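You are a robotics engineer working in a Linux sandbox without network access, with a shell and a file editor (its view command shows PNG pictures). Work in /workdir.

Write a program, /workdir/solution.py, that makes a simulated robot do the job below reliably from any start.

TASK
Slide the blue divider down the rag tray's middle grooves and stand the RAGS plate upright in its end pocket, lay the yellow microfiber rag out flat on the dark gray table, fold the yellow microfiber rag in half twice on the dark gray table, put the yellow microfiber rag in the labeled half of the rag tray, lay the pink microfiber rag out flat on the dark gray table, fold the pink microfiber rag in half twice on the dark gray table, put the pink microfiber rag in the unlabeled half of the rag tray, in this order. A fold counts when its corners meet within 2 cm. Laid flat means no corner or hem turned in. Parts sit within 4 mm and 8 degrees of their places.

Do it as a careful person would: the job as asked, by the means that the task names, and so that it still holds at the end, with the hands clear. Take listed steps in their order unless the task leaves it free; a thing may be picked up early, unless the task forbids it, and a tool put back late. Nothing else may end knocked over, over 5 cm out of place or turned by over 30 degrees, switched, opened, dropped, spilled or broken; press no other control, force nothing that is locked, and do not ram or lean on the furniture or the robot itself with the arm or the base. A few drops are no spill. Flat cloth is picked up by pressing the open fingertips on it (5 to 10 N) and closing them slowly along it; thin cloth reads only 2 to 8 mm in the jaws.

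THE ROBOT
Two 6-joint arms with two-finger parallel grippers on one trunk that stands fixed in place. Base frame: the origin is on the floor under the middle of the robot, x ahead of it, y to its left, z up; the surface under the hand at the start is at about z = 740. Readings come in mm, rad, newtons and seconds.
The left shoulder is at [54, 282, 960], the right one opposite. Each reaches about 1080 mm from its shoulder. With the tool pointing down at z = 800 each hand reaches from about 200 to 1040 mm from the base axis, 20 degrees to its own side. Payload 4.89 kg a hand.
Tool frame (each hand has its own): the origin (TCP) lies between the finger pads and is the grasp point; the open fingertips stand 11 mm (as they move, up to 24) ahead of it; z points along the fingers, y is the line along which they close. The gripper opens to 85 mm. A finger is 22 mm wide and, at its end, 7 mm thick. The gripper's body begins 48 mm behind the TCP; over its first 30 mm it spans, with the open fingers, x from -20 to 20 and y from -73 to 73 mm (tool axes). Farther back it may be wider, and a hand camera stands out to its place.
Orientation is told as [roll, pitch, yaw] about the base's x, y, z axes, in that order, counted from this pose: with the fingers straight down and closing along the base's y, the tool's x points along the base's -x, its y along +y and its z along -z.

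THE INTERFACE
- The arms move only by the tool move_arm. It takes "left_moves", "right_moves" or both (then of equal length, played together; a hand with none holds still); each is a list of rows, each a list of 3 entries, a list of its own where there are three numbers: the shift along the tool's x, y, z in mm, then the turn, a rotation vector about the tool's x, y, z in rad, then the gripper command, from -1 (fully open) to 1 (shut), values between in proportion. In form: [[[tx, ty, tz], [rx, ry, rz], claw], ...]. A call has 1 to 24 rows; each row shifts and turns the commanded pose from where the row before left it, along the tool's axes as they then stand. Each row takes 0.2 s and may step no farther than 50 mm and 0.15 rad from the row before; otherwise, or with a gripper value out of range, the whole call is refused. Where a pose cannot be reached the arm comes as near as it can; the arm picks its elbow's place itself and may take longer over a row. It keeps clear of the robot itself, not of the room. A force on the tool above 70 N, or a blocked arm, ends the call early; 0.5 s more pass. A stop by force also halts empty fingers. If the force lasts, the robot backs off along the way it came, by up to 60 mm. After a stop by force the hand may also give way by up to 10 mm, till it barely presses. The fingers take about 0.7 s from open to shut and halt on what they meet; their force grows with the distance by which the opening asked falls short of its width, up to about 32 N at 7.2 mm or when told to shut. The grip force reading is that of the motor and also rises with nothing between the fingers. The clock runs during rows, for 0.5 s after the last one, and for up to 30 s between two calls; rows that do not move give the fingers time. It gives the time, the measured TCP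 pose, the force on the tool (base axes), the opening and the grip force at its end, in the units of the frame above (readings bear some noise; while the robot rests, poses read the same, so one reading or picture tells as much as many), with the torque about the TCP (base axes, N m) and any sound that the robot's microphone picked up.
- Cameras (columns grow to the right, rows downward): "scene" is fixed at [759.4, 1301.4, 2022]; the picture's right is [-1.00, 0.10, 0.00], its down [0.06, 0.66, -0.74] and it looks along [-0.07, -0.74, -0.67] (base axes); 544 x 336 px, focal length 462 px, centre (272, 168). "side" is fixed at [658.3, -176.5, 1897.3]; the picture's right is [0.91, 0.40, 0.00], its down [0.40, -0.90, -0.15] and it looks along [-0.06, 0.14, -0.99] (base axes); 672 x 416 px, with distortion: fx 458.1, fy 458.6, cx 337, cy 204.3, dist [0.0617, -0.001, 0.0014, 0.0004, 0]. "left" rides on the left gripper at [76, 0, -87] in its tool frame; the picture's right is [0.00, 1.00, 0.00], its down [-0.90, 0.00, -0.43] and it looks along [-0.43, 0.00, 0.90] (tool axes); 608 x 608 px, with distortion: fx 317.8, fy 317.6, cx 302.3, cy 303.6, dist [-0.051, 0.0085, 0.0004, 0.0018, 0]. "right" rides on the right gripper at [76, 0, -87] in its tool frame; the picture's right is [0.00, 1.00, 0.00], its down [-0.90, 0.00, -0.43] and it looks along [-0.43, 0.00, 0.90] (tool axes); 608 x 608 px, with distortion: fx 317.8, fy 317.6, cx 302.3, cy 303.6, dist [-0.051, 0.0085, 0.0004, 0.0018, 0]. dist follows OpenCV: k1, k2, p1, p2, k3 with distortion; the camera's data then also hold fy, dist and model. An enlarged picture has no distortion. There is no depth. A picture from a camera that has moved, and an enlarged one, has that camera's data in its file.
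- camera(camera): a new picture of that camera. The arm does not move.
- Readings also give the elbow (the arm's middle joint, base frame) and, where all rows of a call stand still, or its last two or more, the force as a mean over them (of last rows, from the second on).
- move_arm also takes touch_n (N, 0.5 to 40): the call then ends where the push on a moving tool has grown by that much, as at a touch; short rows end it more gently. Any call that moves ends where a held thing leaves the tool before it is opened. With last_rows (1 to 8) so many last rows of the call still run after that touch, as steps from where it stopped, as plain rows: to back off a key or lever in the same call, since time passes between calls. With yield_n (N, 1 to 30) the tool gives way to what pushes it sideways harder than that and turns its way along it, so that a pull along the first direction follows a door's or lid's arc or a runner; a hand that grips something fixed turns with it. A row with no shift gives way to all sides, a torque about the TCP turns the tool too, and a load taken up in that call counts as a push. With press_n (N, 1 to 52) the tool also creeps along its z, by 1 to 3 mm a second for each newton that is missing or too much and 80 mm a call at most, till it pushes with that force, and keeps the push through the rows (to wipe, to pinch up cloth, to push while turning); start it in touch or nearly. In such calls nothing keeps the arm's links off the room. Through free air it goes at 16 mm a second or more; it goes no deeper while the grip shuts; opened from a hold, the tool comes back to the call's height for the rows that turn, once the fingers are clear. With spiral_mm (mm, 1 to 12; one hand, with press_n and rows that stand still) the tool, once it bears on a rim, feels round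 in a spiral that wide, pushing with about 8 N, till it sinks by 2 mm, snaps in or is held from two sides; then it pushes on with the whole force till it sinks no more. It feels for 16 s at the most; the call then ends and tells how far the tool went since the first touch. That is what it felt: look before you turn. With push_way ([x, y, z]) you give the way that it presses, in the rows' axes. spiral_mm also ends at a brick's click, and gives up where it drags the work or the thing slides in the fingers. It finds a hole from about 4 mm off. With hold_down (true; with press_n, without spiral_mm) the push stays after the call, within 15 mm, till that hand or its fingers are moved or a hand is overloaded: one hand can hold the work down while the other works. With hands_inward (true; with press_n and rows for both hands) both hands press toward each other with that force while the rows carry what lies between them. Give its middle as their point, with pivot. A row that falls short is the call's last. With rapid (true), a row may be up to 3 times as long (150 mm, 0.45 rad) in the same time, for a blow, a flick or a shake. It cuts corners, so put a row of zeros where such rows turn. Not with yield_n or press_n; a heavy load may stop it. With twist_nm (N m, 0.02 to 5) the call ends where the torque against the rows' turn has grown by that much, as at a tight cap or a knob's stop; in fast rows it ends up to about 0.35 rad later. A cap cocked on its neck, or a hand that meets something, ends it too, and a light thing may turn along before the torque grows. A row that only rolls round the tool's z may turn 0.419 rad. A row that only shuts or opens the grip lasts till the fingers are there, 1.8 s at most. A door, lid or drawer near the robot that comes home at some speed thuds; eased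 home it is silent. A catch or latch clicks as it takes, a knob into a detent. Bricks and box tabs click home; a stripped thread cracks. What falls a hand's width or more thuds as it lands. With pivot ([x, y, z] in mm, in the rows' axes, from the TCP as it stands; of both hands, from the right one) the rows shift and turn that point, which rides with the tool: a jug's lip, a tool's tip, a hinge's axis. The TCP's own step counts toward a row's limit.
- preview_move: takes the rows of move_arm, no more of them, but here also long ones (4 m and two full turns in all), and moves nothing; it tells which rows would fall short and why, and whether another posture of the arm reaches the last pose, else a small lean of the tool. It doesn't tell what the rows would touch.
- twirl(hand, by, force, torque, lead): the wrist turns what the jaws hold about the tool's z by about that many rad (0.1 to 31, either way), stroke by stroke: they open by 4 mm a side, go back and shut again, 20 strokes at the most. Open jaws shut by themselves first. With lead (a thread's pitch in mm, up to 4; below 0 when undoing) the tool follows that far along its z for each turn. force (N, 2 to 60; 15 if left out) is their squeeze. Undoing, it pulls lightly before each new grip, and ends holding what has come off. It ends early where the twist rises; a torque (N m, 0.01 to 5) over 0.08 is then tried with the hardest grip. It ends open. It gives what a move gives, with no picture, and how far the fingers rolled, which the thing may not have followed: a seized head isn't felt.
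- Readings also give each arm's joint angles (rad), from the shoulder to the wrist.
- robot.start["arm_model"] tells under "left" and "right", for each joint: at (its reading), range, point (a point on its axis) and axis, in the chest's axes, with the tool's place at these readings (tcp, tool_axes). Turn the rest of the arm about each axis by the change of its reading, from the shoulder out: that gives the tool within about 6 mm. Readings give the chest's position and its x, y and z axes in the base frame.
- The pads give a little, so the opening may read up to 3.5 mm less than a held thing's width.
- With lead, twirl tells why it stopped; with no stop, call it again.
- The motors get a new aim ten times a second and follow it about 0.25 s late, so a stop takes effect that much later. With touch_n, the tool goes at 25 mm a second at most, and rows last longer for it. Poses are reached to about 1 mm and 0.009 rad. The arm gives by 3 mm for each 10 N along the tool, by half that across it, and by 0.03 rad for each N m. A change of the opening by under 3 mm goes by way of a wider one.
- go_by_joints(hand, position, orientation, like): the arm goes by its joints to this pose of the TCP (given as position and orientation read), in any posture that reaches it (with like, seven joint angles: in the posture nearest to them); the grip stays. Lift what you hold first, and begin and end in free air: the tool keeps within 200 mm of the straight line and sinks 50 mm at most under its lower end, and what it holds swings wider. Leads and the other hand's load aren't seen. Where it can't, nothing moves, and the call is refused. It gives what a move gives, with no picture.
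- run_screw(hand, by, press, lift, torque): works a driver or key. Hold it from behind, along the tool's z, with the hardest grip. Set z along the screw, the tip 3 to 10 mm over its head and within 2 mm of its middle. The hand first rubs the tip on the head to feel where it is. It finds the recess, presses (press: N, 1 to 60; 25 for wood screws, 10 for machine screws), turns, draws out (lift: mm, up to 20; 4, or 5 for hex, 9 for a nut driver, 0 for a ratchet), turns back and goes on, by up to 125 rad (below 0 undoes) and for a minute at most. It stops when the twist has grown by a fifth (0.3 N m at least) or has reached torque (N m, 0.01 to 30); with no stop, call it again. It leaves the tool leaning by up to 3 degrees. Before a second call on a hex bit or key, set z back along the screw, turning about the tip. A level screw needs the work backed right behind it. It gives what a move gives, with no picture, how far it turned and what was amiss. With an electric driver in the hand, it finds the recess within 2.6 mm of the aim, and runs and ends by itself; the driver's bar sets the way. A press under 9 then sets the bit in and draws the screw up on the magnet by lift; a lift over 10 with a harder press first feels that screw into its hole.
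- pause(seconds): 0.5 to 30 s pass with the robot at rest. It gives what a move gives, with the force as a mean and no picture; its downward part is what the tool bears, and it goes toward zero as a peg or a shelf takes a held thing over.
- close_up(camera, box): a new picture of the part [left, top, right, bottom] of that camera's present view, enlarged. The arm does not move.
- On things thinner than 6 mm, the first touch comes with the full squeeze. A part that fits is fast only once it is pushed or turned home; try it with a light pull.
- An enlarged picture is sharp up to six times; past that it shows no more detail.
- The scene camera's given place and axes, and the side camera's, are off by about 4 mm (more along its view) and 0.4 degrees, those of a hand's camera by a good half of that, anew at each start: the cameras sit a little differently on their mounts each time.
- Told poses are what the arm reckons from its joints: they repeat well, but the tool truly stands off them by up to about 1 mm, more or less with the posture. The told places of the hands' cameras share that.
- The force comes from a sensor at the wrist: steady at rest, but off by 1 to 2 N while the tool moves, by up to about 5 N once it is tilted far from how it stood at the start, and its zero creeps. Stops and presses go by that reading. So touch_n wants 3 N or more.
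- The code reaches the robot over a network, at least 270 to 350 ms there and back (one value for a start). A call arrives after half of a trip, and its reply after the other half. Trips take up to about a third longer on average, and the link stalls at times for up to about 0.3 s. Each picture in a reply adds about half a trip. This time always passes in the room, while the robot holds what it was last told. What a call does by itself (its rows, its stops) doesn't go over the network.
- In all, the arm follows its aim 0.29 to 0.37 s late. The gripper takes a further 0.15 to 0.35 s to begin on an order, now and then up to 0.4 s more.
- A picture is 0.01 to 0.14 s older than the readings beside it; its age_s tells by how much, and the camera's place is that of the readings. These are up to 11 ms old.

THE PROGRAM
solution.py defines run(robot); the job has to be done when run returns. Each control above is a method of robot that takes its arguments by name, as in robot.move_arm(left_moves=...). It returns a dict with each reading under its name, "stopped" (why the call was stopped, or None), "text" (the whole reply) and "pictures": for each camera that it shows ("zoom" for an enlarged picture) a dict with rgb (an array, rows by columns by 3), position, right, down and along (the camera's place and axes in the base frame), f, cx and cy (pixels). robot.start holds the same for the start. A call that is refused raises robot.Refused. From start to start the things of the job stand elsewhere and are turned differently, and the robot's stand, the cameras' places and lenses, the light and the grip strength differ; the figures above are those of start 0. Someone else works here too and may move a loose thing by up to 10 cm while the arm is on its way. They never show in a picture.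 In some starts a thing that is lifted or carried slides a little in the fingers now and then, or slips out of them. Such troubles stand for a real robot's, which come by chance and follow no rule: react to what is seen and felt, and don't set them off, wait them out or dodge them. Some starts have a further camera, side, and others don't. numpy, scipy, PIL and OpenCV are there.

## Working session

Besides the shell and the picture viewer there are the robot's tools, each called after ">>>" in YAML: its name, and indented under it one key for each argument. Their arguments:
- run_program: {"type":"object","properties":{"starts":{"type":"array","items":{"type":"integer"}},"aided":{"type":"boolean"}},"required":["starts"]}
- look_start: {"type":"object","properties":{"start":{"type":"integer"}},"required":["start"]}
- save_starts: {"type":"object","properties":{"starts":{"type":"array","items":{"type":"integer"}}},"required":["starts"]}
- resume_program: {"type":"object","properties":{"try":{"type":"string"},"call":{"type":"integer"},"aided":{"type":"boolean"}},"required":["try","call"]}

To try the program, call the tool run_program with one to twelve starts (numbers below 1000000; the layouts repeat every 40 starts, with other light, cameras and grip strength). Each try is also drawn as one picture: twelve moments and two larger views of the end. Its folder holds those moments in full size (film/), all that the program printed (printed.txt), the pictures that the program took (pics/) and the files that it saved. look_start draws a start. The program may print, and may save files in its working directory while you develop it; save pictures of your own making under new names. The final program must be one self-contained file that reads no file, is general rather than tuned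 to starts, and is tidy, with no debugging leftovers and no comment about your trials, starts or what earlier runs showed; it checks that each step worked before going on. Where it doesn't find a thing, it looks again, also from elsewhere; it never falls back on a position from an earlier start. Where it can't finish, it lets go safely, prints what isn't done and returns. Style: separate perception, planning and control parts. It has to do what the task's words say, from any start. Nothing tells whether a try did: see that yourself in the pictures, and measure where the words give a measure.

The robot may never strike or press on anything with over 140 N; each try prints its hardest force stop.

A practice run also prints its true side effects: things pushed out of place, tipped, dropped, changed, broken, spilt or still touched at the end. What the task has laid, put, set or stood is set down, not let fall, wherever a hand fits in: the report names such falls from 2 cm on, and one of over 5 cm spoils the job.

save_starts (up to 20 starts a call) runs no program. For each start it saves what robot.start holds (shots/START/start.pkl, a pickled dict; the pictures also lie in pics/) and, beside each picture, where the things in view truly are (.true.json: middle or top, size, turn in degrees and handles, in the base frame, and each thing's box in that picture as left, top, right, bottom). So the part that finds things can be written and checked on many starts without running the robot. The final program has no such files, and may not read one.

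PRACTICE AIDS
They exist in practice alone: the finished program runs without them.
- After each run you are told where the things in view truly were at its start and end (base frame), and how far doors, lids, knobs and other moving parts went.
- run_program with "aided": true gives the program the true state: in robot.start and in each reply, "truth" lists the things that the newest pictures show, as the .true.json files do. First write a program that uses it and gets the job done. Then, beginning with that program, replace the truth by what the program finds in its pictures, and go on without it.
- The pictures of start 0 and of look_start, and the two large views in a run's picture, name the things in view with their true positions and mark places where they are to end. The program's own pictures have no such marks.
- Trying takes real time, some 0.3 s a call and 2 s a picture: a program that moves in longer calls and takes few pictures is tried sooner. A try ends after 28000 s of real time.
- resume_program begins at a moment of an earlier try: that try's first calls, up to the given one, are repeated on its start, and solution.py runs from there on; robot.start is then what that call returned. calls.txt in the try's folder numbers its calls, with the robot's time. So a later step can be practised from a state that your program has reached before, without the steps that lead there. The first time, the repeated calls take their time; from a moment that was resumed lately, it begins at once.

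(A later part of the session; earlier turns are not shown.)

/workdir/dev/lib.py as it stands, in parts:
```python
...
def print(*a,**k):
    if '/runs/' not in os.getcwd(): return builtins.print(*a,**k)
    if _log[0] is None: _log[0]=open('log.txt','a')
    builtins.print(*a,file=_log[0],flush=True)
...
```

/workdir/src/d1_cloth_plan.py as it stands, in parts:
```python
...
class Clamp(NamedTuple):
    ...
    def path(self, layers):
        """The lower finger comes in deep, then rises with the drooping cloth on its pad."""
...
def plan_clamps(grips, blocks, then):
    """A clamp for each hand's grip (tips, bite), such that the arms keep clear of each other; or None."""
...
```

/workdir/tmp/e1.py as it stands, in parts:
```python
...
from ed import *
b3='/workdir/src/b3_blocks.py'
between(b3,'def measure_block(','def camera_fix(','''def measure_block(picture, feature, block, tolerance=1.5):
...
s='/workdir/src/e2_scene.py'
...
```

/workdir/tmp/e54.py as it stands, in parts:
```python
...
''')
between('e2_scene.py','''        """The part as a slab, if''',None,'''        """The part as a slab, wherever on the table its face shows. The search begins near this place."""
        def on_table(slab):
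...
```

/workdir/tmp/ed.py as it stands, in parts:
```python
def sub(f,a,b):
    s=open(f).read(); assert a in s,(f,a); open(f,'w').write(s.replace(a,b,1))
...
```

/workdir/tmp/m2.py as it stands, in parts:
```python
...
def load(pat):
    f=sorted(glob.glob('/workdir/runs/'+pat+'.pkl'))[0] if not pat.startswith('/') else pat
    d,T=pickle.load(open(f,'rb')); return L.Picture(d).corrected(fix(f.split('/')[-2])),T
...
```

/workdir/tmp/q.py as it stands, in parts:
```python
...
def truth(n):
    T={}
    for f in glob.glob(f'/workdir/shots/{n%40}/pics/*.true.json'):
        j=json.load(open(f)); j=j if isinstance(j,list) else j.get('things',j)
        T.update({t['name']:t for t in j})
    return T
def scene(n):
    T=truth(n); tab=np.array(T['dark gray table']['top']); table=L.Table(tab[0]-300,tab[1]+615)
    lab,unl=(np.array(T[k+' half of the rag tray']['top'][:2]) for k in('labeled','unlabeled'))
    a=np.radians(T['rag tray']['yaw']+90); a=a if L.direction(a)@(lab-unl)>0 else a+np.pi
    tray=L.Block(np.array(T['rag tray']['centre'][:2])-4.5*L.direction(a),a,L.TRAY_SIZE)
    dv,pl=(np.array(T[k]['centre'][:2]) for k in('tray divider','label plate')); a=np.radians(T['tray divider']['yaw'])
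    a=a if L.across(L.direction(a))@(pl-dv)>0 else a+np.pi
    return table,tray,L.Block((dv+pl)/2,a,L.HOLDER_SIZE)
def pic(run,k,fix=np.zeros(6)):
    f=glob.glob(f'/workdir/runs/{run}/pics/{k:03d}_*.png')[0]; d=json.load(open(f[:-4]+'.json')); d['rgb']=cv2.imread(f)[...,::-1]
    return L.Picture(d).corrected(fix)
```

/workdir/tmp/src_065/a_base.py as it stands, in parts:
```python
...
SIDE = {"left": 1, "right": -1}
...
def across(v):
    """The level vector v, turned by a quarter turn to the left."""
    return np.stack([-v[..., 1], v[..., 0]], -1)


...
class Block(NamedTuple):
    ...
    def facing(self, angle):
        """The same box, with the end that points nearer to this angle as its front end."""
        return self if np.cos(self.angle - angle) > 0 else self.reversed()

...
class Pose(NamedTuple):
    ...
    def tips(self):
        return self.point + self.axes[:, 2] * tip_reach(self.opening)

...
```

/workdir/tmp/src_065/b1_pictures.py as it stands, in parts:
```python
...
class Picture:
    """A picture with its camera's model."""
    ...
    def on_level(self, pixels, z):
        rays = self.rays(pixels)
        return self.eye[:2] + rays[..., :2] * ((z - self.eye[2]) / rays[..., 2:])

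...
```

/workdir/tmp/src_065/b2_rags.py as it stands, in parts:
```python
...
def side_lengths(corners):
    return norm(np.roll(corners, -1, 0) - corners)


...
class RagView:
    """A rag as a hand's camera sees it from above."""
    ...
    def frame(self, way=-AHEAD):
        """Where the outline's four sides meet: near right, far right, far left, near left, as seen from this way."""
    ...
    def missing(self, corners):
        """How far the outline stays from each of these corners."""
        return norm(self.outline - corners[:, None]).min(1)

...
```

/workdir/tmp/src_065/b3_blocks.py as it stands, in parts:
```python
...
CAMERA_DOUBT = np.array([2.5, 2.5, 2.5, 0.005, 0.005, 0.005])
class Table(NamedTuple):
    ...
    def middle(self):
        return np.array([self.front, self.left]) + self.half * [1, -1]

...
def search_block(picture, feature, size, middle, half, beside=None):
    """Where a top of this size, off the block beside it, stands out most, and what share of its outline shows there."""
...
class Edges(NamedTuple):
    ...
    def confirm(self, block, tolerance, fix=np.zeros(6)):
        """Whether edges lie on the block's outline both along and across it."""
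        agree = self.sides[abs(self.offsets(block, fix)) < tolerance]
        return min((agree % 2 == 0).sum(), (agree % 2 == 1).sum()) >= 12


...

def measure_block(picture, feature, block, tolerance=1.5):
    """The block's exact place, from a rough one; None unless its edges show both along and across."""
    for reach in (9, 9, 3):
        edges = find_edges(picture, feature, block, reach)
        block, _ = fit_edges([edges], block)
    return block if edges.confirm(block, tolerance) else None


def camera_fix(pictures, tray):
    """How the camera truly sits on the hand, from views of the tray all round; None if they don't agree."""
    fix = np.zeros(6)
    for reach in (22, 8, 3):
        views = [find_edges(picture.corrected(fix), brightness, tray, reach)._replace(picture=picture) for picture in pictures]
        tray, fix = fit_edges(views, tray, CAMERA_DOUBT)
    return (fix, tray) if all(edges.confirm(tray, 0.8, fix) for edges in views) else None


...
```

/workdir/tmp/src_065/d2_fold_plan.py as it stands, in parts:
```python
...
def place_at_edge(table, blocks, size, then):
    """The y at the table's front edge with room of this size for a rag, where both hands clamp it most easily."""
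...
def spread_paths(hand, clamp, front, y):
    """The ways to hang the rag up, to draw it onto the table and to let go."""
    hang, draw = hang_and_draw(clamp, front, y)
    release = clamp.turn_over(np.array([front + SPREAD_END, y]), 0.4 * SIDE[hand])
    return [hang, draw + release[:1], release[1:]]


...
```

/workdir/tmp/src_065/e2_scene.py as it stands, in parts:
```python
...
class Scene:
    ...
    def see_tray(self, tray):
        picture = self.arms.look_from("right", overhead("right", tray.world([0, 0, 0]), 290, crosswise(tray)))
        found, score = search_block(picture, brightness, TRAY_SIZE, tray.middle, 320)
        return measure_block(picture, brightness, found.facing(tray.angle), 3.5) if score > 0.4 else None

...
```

View /workdir/v/a.png

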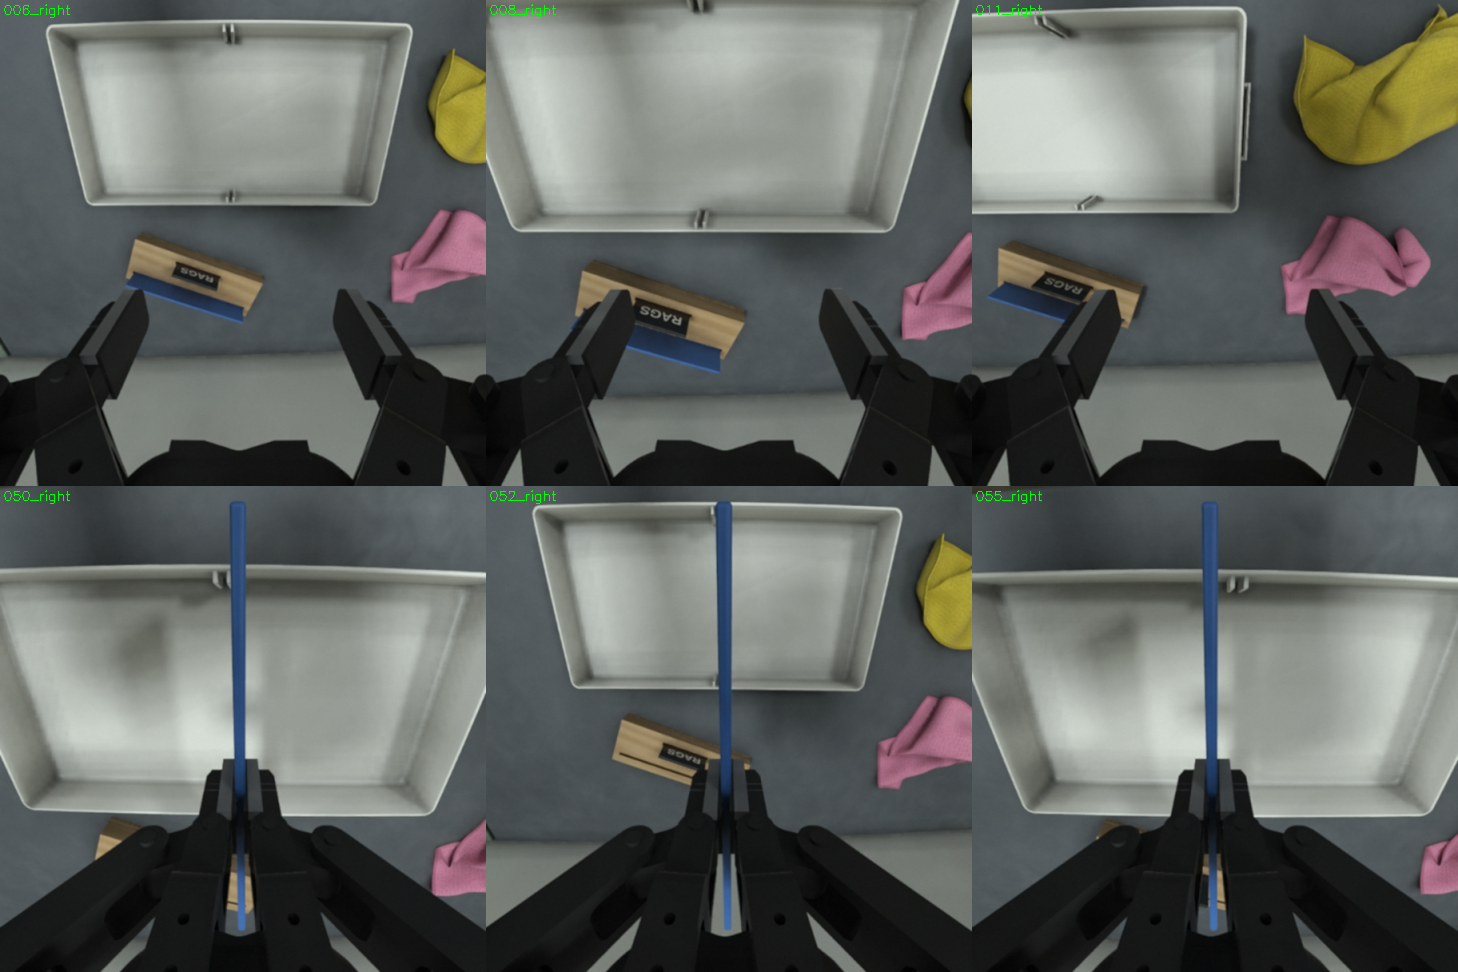

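```bash
cd /workdir/tmp; cat > q3.py <<'EOF'
from q import *
import multiprocessing as mp, pickle, re
def sc(n):
    if n>=30: return scene(n)
    import q
    old=q.truth; q.truth=lambda n:{t['name']:t for t in pickle.load(open(f'/workdir/shots/{n%40}/truth.pkl','rb'))}
    try: return q.scene(n)
    finally: q.truth=old
def cost(table,blocks,y,size,then):
    g={h:(np.array([table.front+3,y+L.SIDE[h]*(size/2-L.GRIP_INSET)]),L.OVERHANG+3) for h in L.HANDS}
    c=L.plan_clamps(g,blocks,then); return c and [round(float(x.splay),2) for x in c.values()]
def one(n):
    table,tray,holder=sc(n); out=[n,table.front,holder.middle.round()]
    for blocks in ([tray,holder,table.wall],[tray,table.wall]):
        f=table.front
        y=L.place_at_edge(table,blocks,(325,302),lambda h,c:L.spread_paths(h,c,f,c.tips[1]))
        out+=['|',y,cost(table,blocks,y,302,lambda h,c:L.spread_paths(h,c,f,c.tips[1]))]
        if y<140: break
    return ' '.join(map(str,out))
if __name__=='__main__':
  with mp.Pool(2) as p:
    for r in p.imap(one,[*range(30,40),*range(20)]): print(r,flush=True)
EOF
(OMP_NUM_THREADS=1 timeout 200 python3 q3.py > q3.txt 2>&1 &) ; cat > ../tmp/e94.py <<'EOF'
from ed import *
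sub('b3_blocks.py','''def measure_block(picture, feature, block, tolerance=1.5):
    """The block's exact place, from a rough one; None unless its edges show both along and across."""
    for reach in (9, 9, 3):
''','''def measure_block(picture, feature, block, tolerance=1.5, doubt=9):
    """The block's exact place, from one that is off by up to the doubt; None unless its edges show along and across."""
    for reach in (doubt, 9, 3):
''')
sub('b3_blocks.py','''    return (fix, tray) if all(edges.confirm(tray, 0.8, fix) for edges in views) else None
''','''    agree = all(edges.confirm(tray, 0.8, fix) for edges in views) and (abs(fix) < 6 * CAMERA_DOUBT).all()
    return (fix, tray) if agree else None
''')
sub('e2_scene.py','found.facing(tray.angle), 3.5) if','found.facing(tray.angle), 3.5, 40) if')
EOF
cd ../src; PYTHONPATH=../tmp python3 ../tmp/e94.py; cd ../tmp; cat > q4.py <<'EOF'
from q import *
import re
for run in sorted(glob.glob('/workdir/runs/06[47]_start*')):
    run=os.path.basename(run); ks=sorted(int(os.path.basename(f)[:3]) for f in glob.glob(f'/workdir/runs/{run}/pics/0[01]*_right.png'))[2:7]
    p=pic(run,ks[0]); found,score=L.search_block(p,L.brightness,L.TRAY_SIZE,p.eye[:2],320)
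    a=L.measure_block(p,L.brightness,found,3.5); b=L.measure_block(p,L.brightness,found,3.5,40)
    r=b and L.camera_fix([pic(run,k) for k in ks[1:]],b)
    print(run,found.middle.round(),a and a.middle.round(),b and b.middle.round(),r and (r[1].middle.round(),(r[0]/L.CAMERA_DOUBT).round(1)),flush=True)
EOF
OMP_NUM_THREADS=1 python3 q4.py; sleep 45; cat q3.txt
```

```text
064_start60 [ 655. -557.] [ 654. -558.] [ 654. -558.] (array([ 655., -555.]), array([ 0.4,  0.5, -0. ,  0.6, -0.7,  0.6]))
064_start61 [ 695. -381.] [ 695. -382.] [ 695. -382.] (array([ 699., -382.]), array([-0.5,  1.1, -1. ,  0.2,  0.8,  1. ]))
064_start62 [ 741. -470.] [ 742. -470.] [ 742. -470.] (array([ 742., -468.]), array([ 0.1, -0.4,  0.6, -0.9, -0.2,  0.1]))
064_start63 [ 816. -500.] [ 815. -502.] None None
064_start64 [ 671. -420.] [ 670. -421.] [ 670. -421.] (array([ 671., -422.]), array([ 0.2,  0.9, -0.7,  0.3,  1. , -0.3]))
064_start65 [ 821. -444.] [ 823. -444.] [ 823. -444.] (array([ 824., -445.]), array([ 0.2,  0.7, -0.5,  0.3,  0.4, -0.6]))
064_start66 [ 724. -384.] [ 726. -386.] [ 726. -386.] (array([ 729., -382.]), array([-0.6,  0.6,  2. ,  0.2,  0. ,  0.1]))
064_start67 [ 674. -556.] [ 673. -556.] [ 673. -556.] (array([ 675., -555.]), array([ 0.2,  0.9, -0.1,  0.3,  0.1,  0.1]))
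064_start68 [ 657. -262.] [ 657. -263.] [ 657. -263.] (array([ 656., -262.]), array([ 0.4, -0.6,  1. , -0.4, -0. , -0.1]))
064_start69 [ 782. -576.] [ 783. -577.] [ 783. -577.] (array([ 784., -576.]), array([-0.7, -0.1,  1.3, -0.1, -0.1, -0.4]))
067_start30 [ 698. -452.] [ 699. -452.] [ 699. -452.] (array([ 700., -450.]), array([-0.8,  0.5,  0.4, -0. , -0.3, -0.4]))
067_start31 [ 633. -355.] [ 634. -356.] [ 634. -356.] (array([ 635., -359.]), array([-0.9, -0. , -1.3, -0.2,  0.8, -0.4]))
067_start32 [ 663. -321.] [ 665. -322.] [ 665. -322.] (array([ 666., -322.]), array([ 0.5, -0.4,  1.2,  0.1,  0. ,  0.7]))
067_start33 [ 707. -475.] [ 707. -477.] [ 707. -476.] (array([ 707., -476.]), array([ 0.6,  0.2, -0.1, -0.3,  1.1, -0.1]))
067_start34 [ 781. -394.] [ 782. -396.] [ 782. -396.] (array([ 784., -396.]), array([-0.2,  0.2,  0.2, -0.2,  0.3,  0.5]))
067_start35 [ 698. -440.] [ 699. -439.] [ 699. -439.] (array([ 701., -438.]), array([ 0.3, -0.3, -1. ,  0.4, -0.8, -0.2]))
067_start36 [ 739. -324.] [ 741. -325.] [ 742. -325.] (array([ 740., -321.]), array([-0.1,  0.1,  2.5,  0.3, -0.3,  0.8]))
067_start37 [ 612. -131.] [ 612. -133.] None None
067_start38 [ 826. -519.] None None None
067_start39 [ 887. -382.] [ 886. -383.] [ 886. -383.] (array([ 887., -385.]), array([ 0.4,  0.9, -1.1,  0.7,  0.3,  0.3]))
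30 450.0 [ 804. -101.] | 130.0 [0.0, 0.0]
31 350.0 [770.  -6.] | 10.0 [0.0, 0.0]
32 350.0 [641. -26.] | 330.0 [0.8, 0.0] | 10.0 [0.0, 0.0]
33 350.0 [ 748. -102.] | 70.0 [0.0, 0.0]
34 450.0 [743. -78.] | 210.0 [0.0, 0.0] | 30.0 [0.0, 0.0]
35 400.0 [682.  49.] | 330.0 [0.8, 0.0] | 30.0 [0.0, 0.0]
36 400.0 [734. -50.] | 210.0 [-0.3, 0.0] | 30.0 [0.0, 0.0]
37 450.0 [ 842. -232.] | 210.0 [0.0, 0.0] | 210.0 [0.0, 0.0]
38 550.0 [835. -98.] | 190.0 [0.0, 0.0] | 10.0 [0.0, 0.0]
39 550.0 [824.   4.] | 290.0 [0.0, -0.15] | 10.0 [0.0, 0.0]
0 400.0 [816.  10.] | 110.0 [0.0, 0.0]
1 400.0 [ 856. -136.] | 30.0 [0.0, 0.0]
2 400.0 [847. -24.] | 30.0 [0.0, 0.0]
3 500.0 [886.  -8.] | 10.0 [0.0, -0.1]
4 450.0 [832. -50.] | 210.0 [0.0, 0.0] | 30.0 [0.0, 0.0]
5 400.0 [ 799. -218.] | 50.0 [0.0, 0.0]
6 550.0 [832. -84.] | 210.0 [0.0, 0.0] | 10.0 [0.0, 0.0]
7 350.0 [742.  -6.] | 10.0 [0.0, 0.0]
8 500.0 [808. -26.] | 270.0 [0.0, 0.0] | 10.0 [0.0, 0.0]
9 350.0 [ 716. -125.] | 150.0 [-0.3, 0.0] | 10.0 [0.0, 0.0]
10 550.0 [ 937. -242.] | 10.0 [0.0, 0.0]
11 350.0 [717. -38.] | 330.0 [0.8, 0.0] | 10.0 [0.0, 0.0]
12 400.0 [833.  35.] | 50.0 [0.0, 0.0]
13 500.0 [ 864. -139.] | 130.0 [0.0, 0.0]
14 400.0 [ 758. -128.] | 150.0 [-0.15, 0.0] | 30.0 [0.0, 0.0]
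15 450.0 [864. -23.] | 30.0 [0.0, 0.0]
16 450.0 [ 891. -192.] | 90.0 [0.0, 0.0]
17 500.0 [ 848. -120.] | 150.0 [0.0, 0.0] | 10.0 [0.0, 0.0]
18 450.0 [809.  72.] | 350.0 [0.0, 0.0] | 50.0 [0.0, 0.0]
19 400.0 [774.  -2.] | 270.0 [-0.45, 0.0] | 30.0 [0.0, 0.0]
```

```bash
cd /workdir; cat > tmp/e95.py <<'EOF'
from ed import *
sub('b3_blocks.py','''def measure_block(picture, feature, block, tolerance=1.5, doubt=9):
    """The block's exact place, from one that is off by up to the doubt; None unless its edges show along and across."""
    for reach in (doubt, 9, 3):
''','''def measure_block(picture, feature, block):
    """The block's exact place, from a rough one; None unless its edges show both along and across."""
    for reach in (9, 9, 3):
''')
sub('b3_blocks.py','edges.confirm(block, tolerance) else','edges.confirm(block, 1.5) else')
sub('b3_blocks.py','''def camera_fix(pictures, tray):
    """How the camera truly sits on the hand, from views of the tray all round; None if they don't agree."""
    fix = np.zeros(6)
    for reach in (22, 8, 3):
''','''def fit_tray(pictures, tray, reaches):
    """How the camera truly sits on the hand and where the tray is, from a rough place; None if the views disagree."""
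    fix = np.zeros(6)
    for reach in reaches:
''')
sub('e2_scene.py','''        return measure_block(picture, brightness, found.facing(tray.angle), 3.5, 40) if score > 0.4 else None
''','''        fitted = score > 0.4 and fit_tray([picture], found.facing(tray.angle), (40, 15, 6))
        return fitted[1] if fitted else None
''')
sub('e2_scene.py','camera_fix(pictures, tray)','fit_tray(pictures, tray, (22, 8, 3))')
EOF
cd src; PYTHONPATH=../tmp python3 ../tmp/e95.py; cd ../tmp; cat > q4.py <<'EOF'
from q import *
import re
for run in sorted(glob.glob('/workdir/runs/06[47]_start*'))+sorted(glob.glob('/workdir/runs/053_start*')):
    run=os.path.basename(run); ks=sorted(int(os.path.basename(f)[:3]) for f in glob.glob(f'/workdir/runs/{run}/pics/0[01]*_right.png'))[2:7]
    p=pic(run,ks[0]); found,score=L.search_block(p,L.brightness,L.TRAY_SIZE,p.eye[:2],320)
    b=L.fit_tray([p],found,(40,15,6))
    r=b and L.fit_tray([pic(run,k) for k in ks[1:]],b[1],(22,8,3))
    print(run[9:],found.middle.round(),b and b[1].middle.round(),r and (r[1].middle.round().tolist(),round(abs(r[0]/L.CAMERA_DOUBT).max(),1)),flush=True)
for k in (52,57,62,156):
    p=pic('067_start37',k,np.array([1.1,-1.8,8.25,.0018,.002,-.003])); found,score=L.search_block(p,L.brightness,L.TRAY_SIZE,p.eye[:2],320); b=L.fit_tray([p],found,(40,15,6)); print(k,b and b[1].middle)
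EOF
cat > q5.py <<'EOF'
from q import *
import pickle
out=[]
for f in sorted(glob.glob('/workdir/runs/0[56][234]_start*/*toedge*.pkl')):
    d,_=pickle.load(open(f,'rb')); P=L.Picture(d); col='yellow' if '_Y' in f else 'pink'
    try: v=L.RagView(P,col,P.on_level(P.size/2,740),230)
    except L.Trouble: continue
    fr=v.frame(); s=L.side_lengths(fr)
    if v.area>0.85*294**2: out.append((round(v.missing(fr)[[0,3]].max(),1),f[14:-4],s.round().tolist()))
for o in sorted(out)[::-1][:14]: print(*o)
print(len(out),np.percentile([o[0] for o in out],[25,50,75,90]))
for k in (272,285):
    P=pic('067_start31',k); v=L.RagView(P,'pink',P.on_level(P.size/2,740),230); print(k,v.missing(v.frame()),L.side_lengths(v.frame()))
EOF
(OMP_NUM_THREADS=1 python3 q5.py > q5.txt 2>&1 &); OMP_NUM_THREADS=1 python3 q4.py; cat q5.txt; cd ..; python3 - <<'EOF'
import cv2,numpy as np
r='/workdir/runs/067_start31/pics/'
c=lambda n,x,y,s:cv2.resize(cv2.imread(r+n+'.png')[y:y+s,x:x+s],(380,380),interpolation=cv2.INTER_CUBIC)
print(cv2.imread(r+'272_zoom.png').shape)
cv2.imwrite('/workdir/v/a.png',np.vstack([np.hstack([c('272_zoom',0,20,200),c('275_left',180,170,160),c('285_zoom',0,20,200),c('293_right',160,200,200)]),np.hstack([c('298_zoom',10,140,200),c('300_left',220,170,160),c('311_zoom',330,30,200),c('333_zoom',350,50,250)])]))
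EOF
```

```text
60 [ 655. -557.] [ 655. -557.] ([655.0, -555.0], np.float64(0.7))
61 [ 695. -381.] [ 696. -383.] ([699.0, -382.0], np.float64(1.1))
62 [ 741. -470.] [ 742. -469.] ([742.0, -468.0], np.float64(0.9))
63 [ 816. -500.] [ 815. -501.] ([817.0, -500.0], np.float64(3.1))
64 [ 671. -420.] [ 670. -422.] ([671.0, -422.0], np.float64(1.0))
65 [ 821. -444.] [ 823. -445.] ([824.0, -445.0], np.float64(0.7))
66 [ 724. -384.] [ 726. -385.] ([729.0, -382.0], np.float64(2.0))
67 [ 674. -556.] [ 673. -556.] ([675.0, -555.0], np.float64(0.9))
68 [ 657. -262.] [ 656. -263.] ([656.0, -262.0], np.float64(1.0))
69 [ 782. -576.] [ 783. -576.] ([784.0, -576.0], np.float64(1.3))
30 [ 698. -452.] [ 697. -452.] ([700.0, -450.0], np.float64(0.8))
31 [ 633. -355.] [ 634. -356.] ([635.0, -359.0], np.float64(1.3))
32 [ 663. -321.] [ 665. -323.] ([666.0, -322.0], np.float64(1.2))
33 [ 707. -475.] [ 705. -476.] ([707.0, -476.0], np.float64(1.1))
34 [ 781. -394.] [ 784. -397.] ([784.0, -396.0], np.float64(0.5))
35 [ 698. -440.] [ 700. -439.] ([701.0, -438.0], np.float64(1.0))
36 [ 739. -324.] [ 739. -323.] ([740.0, -321.0], np.float64(2.5))
37 [ 612. -131.] [ 614. -161.] ([613.0, -159.0], np.float64(3.3))
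38 [ 826. -519.] [ 827. -520.] ([827.0, -520.0], np.float64(2.4))
39 [ 887. -382.] [ 885. -383.] ([887.0, -385.0], np.float64(1.1))
20 [ 662. -552.] [ 659. -554.] ([657.0, -555.0], np.float64(0.9))
21 [ 698. -378.] [ 698. -380.] ([699.0, -382.0], np.float64(1.2))
22 [ 740. -466.] [ 745. -466.] ([743.0, -468.0], np.float64(1.3))
23 [ 815. -499.] [ 815. -499.] ([816.0, -500.0], np.float64(0.8))
24 [ 672. -419.] [ 674. -421.] ([673.0, -423.0], np.float64(0.9))
25 [ 825. -444.] [ 824. -445.] ([823.0, -448.0], np.float64(0.8))
26 [ 725. -385.] [ 728. -383.] ([728.0, -383.0], np.float64(1.3))
27 [ 671. -557.] [ 673. -557.] ([675.0, -555.0], np.float64(2.0))
28 [ 650. -262.] [ 652. -260.] ([654.0, -261.0], np.float64(2.1))
29 [ 783. -576.] [ 784. -577.] ([784.0, -576.0], np.float64(0.4))
52 [ 613.5  -159.66]
57 [ 613.55 -159.3 ]
62 [ 613.38 -159.67]
156 [ 611.99 -159.99]
17.1 064_start62/46_toedge_P [291.0, 260.0, 288.0, 286.0]
16.5 053_start22/59_toedge_P [288.0, 257.0, 294.0, 294.0]
16.0 064_start62/45_toedge_P [287.0, 257.0, 296.0, 286.0]
15.2 064_start66/46_toedge_P [293.0, 298.0, 294.0, 295.0]
14.6 053_start22/35_toedge_Y [304.0, 214.0, 293.0, 304.0]
14.5 053_start26/60_toedge_P [293.0, 292.0, 275.0, 290.0]
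13.9 064_start66/45_toedge_P [297.0, 298.0, 301.0, 294.0]
13.7 053_start22/57_toedge_P [281.0, 244.0, 288.0, 285.0]
13.4 053_start22/58_toedge_P [290.0, 258.0, 297.0, 289.0]
13.3 064_start62/22_toedge_Y [300.0, 213.0, 296.0, 304.0]
13.2 053_start20/41_toedge_P [294.0, 292.0, 287.0, 291.0]
11.6 053_start26/59_toedge_P [292.0, 293.0, 286.0, 288.0]
10.4 064_start60/42_toedge_P [297.0, 296.0, 284.0, 290.0]
10.0 053_start23/24_toedge_Y [300.0, 263.0, 290.0, 302.0]
65 [ 3.2   5.6   8.1  13.82]
272 [4.23 1.06 4.   1.65] [293.42 292.64 291.39 289.75]
285 [4.9  2.42 2.77 0.11] [285.38 292.52 288.7  287.74]
(608, 608, 3)
```

View /workdir/v/a.png

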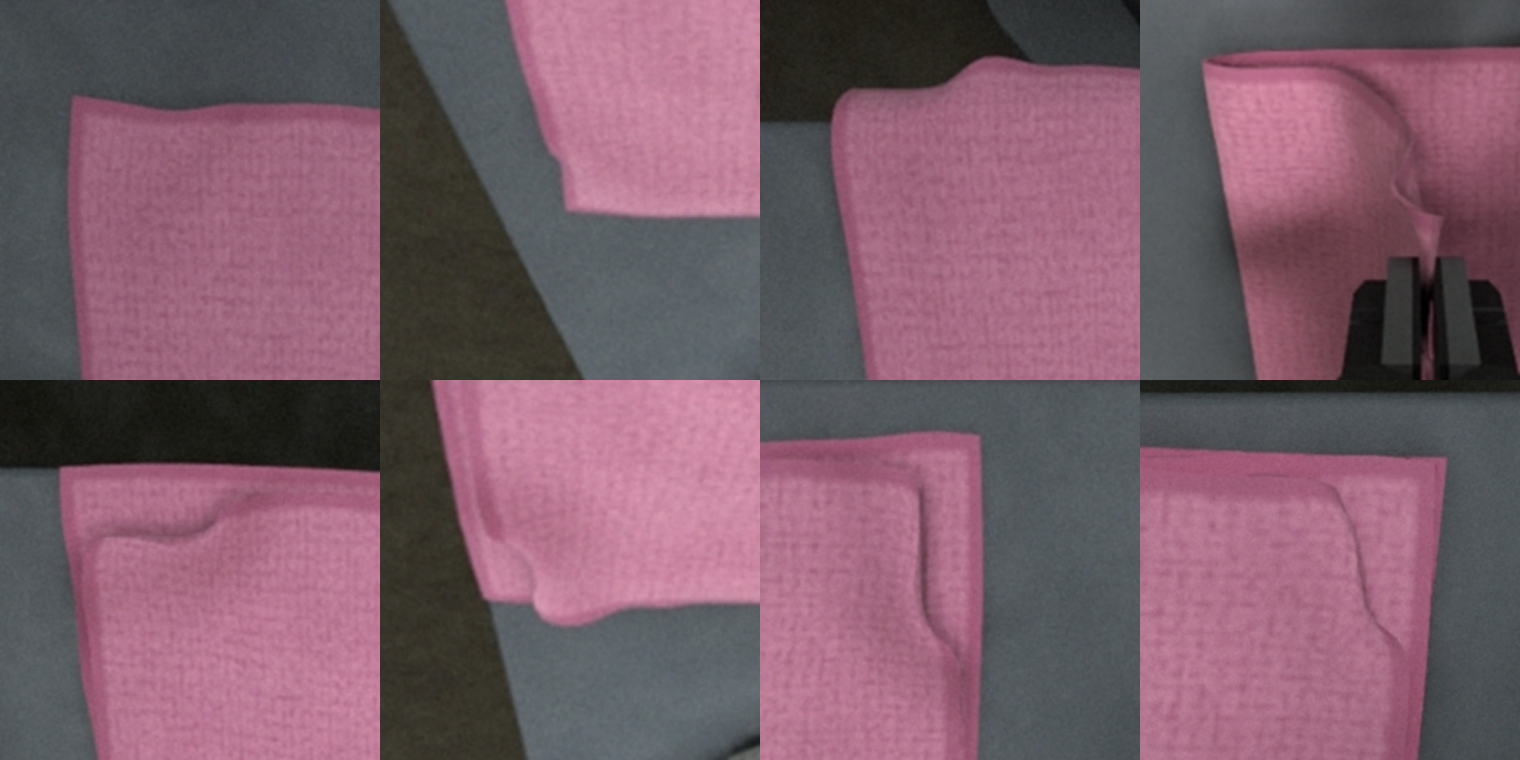

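```bash
cd /workdir; wc -l src/*; cat src/g_job*; cat src/e2_scene*
```

```text
   179 src/a_base.py
    86 src/b1_pictures.py
   182 src/b2_rags.py
   188 src/b3_blocks.py
   156 src/b4_slabs.py
   151 src/c_kin.py
   142 src/d0_part_plan.py
   145 src/d1_cloth_plan.py
   133 src/d2_fold_plan.py
   128 src/d3_fallen_plan.py
   108 src/e1_arms.py
   165 src/e2_scene.py
   272 src/f0_part_ctl.py
   366 src/f1_cloth_ctl.py
    40 src/g_job.py
  2441 total


# ---------------------------------------------------------------- the job

def prepare_for_rags(arms, scene):
    scene.choose_work_places()
    pink = ClothWork(arms, scene, "pink")
    retried(pink.park)
    yellow = ClothWork(arms, scene, "yellow")
    if not retried(lambda _: yellow.part_from(pink)):
        raise Trouble("the rags are caught in each other and don't come apart with a light pull")


def run(robot):
    robot = dev.Spy(robot)  #dev
    arms = Arms(robot)
    scene = Scene(arms)
    todo = [
        ("find the tray and the holder", lambda: retried(scene.survey)),
        ("slide the divider down the tray's grooves", PartWork(arms, scene, DIVIDER).fit),
        ("stand the plate in the tray's pocket", PartWork(arms, scene, PLATE).fit),
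        ("put back what was drawn nearer", lambda: retried(scene.put_back)),
        ("make room on the table", lambda: prepare_for_rags(arms, scene)),
        ("flatten, fold and stow the yellow rag", lambda: ClothWork(arms, scene, "yellow").put_away(labeled=True)),
        ("flatten, fold and stow the pink rag", lambda: ClothWork(arms, scene, "pink").put_away(labeled=False)),
    ]
    try:
        while todo:
            todo[0][1]()
            todo.pop(0)
        print("The job is done.")
    except Exception as trouble:
        import traceback; isinstance(trouble, Trouble) or print(traceback.format_exc())  #dev
        dev.result('TROUBLE', trouble); dev.note('TROUBLE', trouble)  #dev
        print(f"Stopped: {trouble}.\nNot done: " + "; ".join(name for name, _ in todo) + ".")
    try:
        retried(lambda _: arms.go({}), 2)
    except (Trouble, robot.Refused) as trouble:
        print(f"The hands are not back at rest: {trouble}.")
    dev.result('end', arms.reading['clock'])  #dev


# ---------------------------------------------------------------- control: looking round

def retried(step, times=3):
    """Runs step(attempt) till it ends without trouble."""
    for attempt in range(times):
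        try:
            return step(attempt)
        except Trouble as trouble:
            dev.note('RETRY', step.__name__, trouble); dev.result('RETRY', step.__name__, trouble)  #dev
            if attempt == times - 1:
                raise


class Scene:
    """Finds the things on the table with the hands' cameras and keeps where they were last seen."""

    def __init__(self, arms):
        self.arms = arms
        self.table = self.tray = self.holder = None
        self.spot = self.fold_y = None
        self.dragged = {"holder": np.zeros(2), "tray": np.zeros(2)}

    @property
    def blocks(self):
        return [self.tray, self.holder, self.table.wall]

    def half_middle(self, labeled):
        return self.tray.world([95 if labeled else -95, 0, 0])[:2]

    def survey(self, attempt):
        """Finds the table, the tray and the holder, and how the cameras truly sit on the hands."""
        arms = self.arms
        arms.go(WIDE_VIEWS[attempt])
        wide = {h: arms.look(h) for h in HANDS}
        front = table_edge(wide["right"], AHEAD, (280, 700), (-300, 0))
        self.table = Table(front, table_edge(wide["left"], LEFT, (400, 850), (front + 20, front + 260)))
        self.tray = self.search_tray([wide["right"]])
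        self.calibrate_on_tray()
        self.calibrate_on_edge()
        self.holder = self.search_holder([wide["right"], wide["left"]])

    def pictures(self):
        return (self.arms.look_from(hand, pose) for hand, pose in lookouts(self.table))

    def search(self, feature, size, least, see, taken=(), beside=None):
        """Searches the table for a block till see(block) finds it there from close by."""
        for picture in itertools.chain(taken, self.pictures()):
            block, score = search_block(picture, feature, size, self.table.middle, self.table.half, beside)
            dev.note('search', size, block.middle, round(score, 2))  #dev
            block = see(block) if score > least else None
            if block:
                return block
        raise Trouble("a thing is not to be found on the table")

    def search_tray(self, taken=()):
        return self.search(brightness, TRAY_SIZE, 0.5, self.see_tray, taken)

    def search_holder(self, taken=()):
        return self.search(woodiness, HOLDER_SIZE, 0.28, self.see_holder, taken, self.tray)

    def see_tray(self, tray):
        picture = self.arms.look_from("right", overhead("right", tray.world([0, 0, 0]), 290, crosswise(tray)))
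        found, score = search_block(picture, brightness, TRAY_SIZE, tray.middle, 320)
        fitted = score > 0.4 and fit_tray([picture], found.facing(tray.angle), (40, 15, 6))
        return fitted[1] if fitted else None

    def see_holder(self, holder):
        """The holder, with the divider at its back. Once the divider is out, it is taken to face as before."""
        for _ in range(3):
            picture = self.arms.look_from("right", overhead("right", holder.world([0, 0, 0]), 190, crosswise(holder)))
            before = holder
            holder, score = search_block(picture, woodiness, HOLDER_SIZE, holder.middle, 240, self.tray)
            dev.keep('holder'); dev.note('holder', holder.middle, round(np.degrees(holder.angle), 1), round(score, 2), divider_contrast(picture, holder), divider_contrast(picture, holder.reversed()))  #dev
            if score > 0.38 and norm(holder.middle - before.middle) < 30:
                if self.holder:
                    return holder.facing(self.holder.angle)
                holder = max(holder, holder.reversed(), key=lambda block: divider_contrast(picture, block))
                return holder if divider_contrast(picture, holder) > 20 else None
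        return None

    def find_tray(self):
        tray = self.see_tray(self.tray) or self.search_tray()
        self.tray = tray.facing(self.tray.angle)
        return self.tray

    def find_holder(self):
        self.holder = self.see_holder(self.holder) or self.search_holder()
        return self.holder

    def drag(self, name, by):
        """Drags the tray or the holder over the table and keeps count of how far it has come."""
        find = self.find_tray if name == "tray" else self.find_holder
        block = find()
        self.arms.rub({"right": shift_path(block, block.shifted(by))}, 60, 12)
        self.dragged[name] = self.dragged[name] + find().middle - block.middle

    def put_back(self, _attempt):
        """Takes what has been drawn nearer back to where it stood."""
        for name in self.dragged:
            if norm(self.dragged[name]) > 25:
                self.drag(name, -self.dragged[name])
                dev.result('back', name, self.dragged[name])  #dev
            if norm(self.dragged[name]) > 25:
                raise Trouble(f"the {name} is not back in its place")

    def calibrate_on_tray(self):
        """Views of the tray from opposite sides tell the right camera's fix and the end that has the pocket."""
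        arms, tray = self.arms, self.tray
        arms.fixes["right"] = np.zeros(6)
        views = ((0, 200, 0), (135, 260, 0), (-135, 260, np.pi), (0, 200, np.pi))
        pictures = [arms.look_from("right", overhead("right", tray.world([along, 0, 0]), distance, crosswise(tray) + flip))
                    for along, distance, flip in views]
        found = fit_tray(pictures, tray, (22, 8, 3))
        if found is None:
            raise Trouble("the views of the tray disagree")
        fix, tray = found
        dev.note('fix', fix[:3], np.degrees(fix[3:]) * 10)  #dev
        arms.fixes["right"] = fix
        ends = [(pocket_contrast(picture.corrected(fix), block), block)
                for picture, block in zip(pictures[1:], (tray, tray.reversed()))]
        dev.note('pocket', [round(float(e[0]), 2) for e in ends])  #dev
        self.tray = max(ends, key=lambda end: end[0])[1]

    def calibrate_on_edge(self):
        """The right camera measures the table's front edge, and the left one is set to see it there too."""
        arms, front = self.arms, self.table.front
        arms.fixes["left"] = np.zeros(6)
        arms.go({h: viewpoint(h, at_height([front + 100, y], TABLE_Z), distance)
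                 for h, y, distance in (("left", 200, 305), ("right", -90, 200))})
        pictures = {h: arms.look(h) for h in HANDS}
        edges = {h: table_edge(pictures[h], AHEAD, (front - 25, front + 25), (-60, 140)) for h in HANDS}
        arms.fixes["left"][:3] = pictures["left"].axes[:, 0] * (edges["right"] - edges["left"])
        self.table = self.table._replace(front=edges["right"])
        dev.note('edge', round(front, 1), {h: round(e, 1) for h, e in edges.items()}, round(self.table.left))  #dev

    def choose_work_places(self):
        self.spot, self.fold_y = work_places(self.table, self.blocks)

    def find_rag(self, colour):
        """The rag's outline, wherever it lies on the table."""
        for hand, pose in sorted(lookouts(self.table), key=lambda lookout: lookout[0]):
            outline = rag_outline(self.arms.look_from(hand, pose), colour, self.table.middle, self.table.half + 30, 2.0)
            if outline is not None:
                return outline
        raise Trouble(f"the {colour} rag is not on the table")

    def find_part(self, part, near):
        """The part as a slab, wherever on the table its face shows. The search begins near this place."""
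        def on_table(slab):
            return (abs(slab.middle - at_height(self.table.middle, TABLE_Z + 40)) < [*self.table.half, 55]).all()

        first = (self.arms.look_from("right", pose) for pose in search_views(near, self.blocks))
        for picture in itertools.chain(first, self.pictures()):
            score, seen = search_slab([picture], part.face, picture.on_level(picture.size * [0.5, 0.38], TABLE_Z), 380)
            dev.keep('search_' + part.name); dev.note('slab', round(score, 2), seen.middle, seen.axes[:, 2] * 10)  #dev
            views = facing_views(part, seen, self.blocks) if score > 0.78 and on_table(seen) else []
            if views:
                near_by = [self.arms.look_from("right", pose) for pose in views]
                score, seen = search_slab(near_by, part.face, seen.middle, 50 + part.length)
                dev.keep('close_' + part.name); dev.note('slab', round(score, 2), seen.middle, seen.axes[:, 2] * 10)  #dev
                if score > 0.86 and on_table(seen):
                    return seen
        raise Trouble(f"the {part.name} is not to be found on the table")
```

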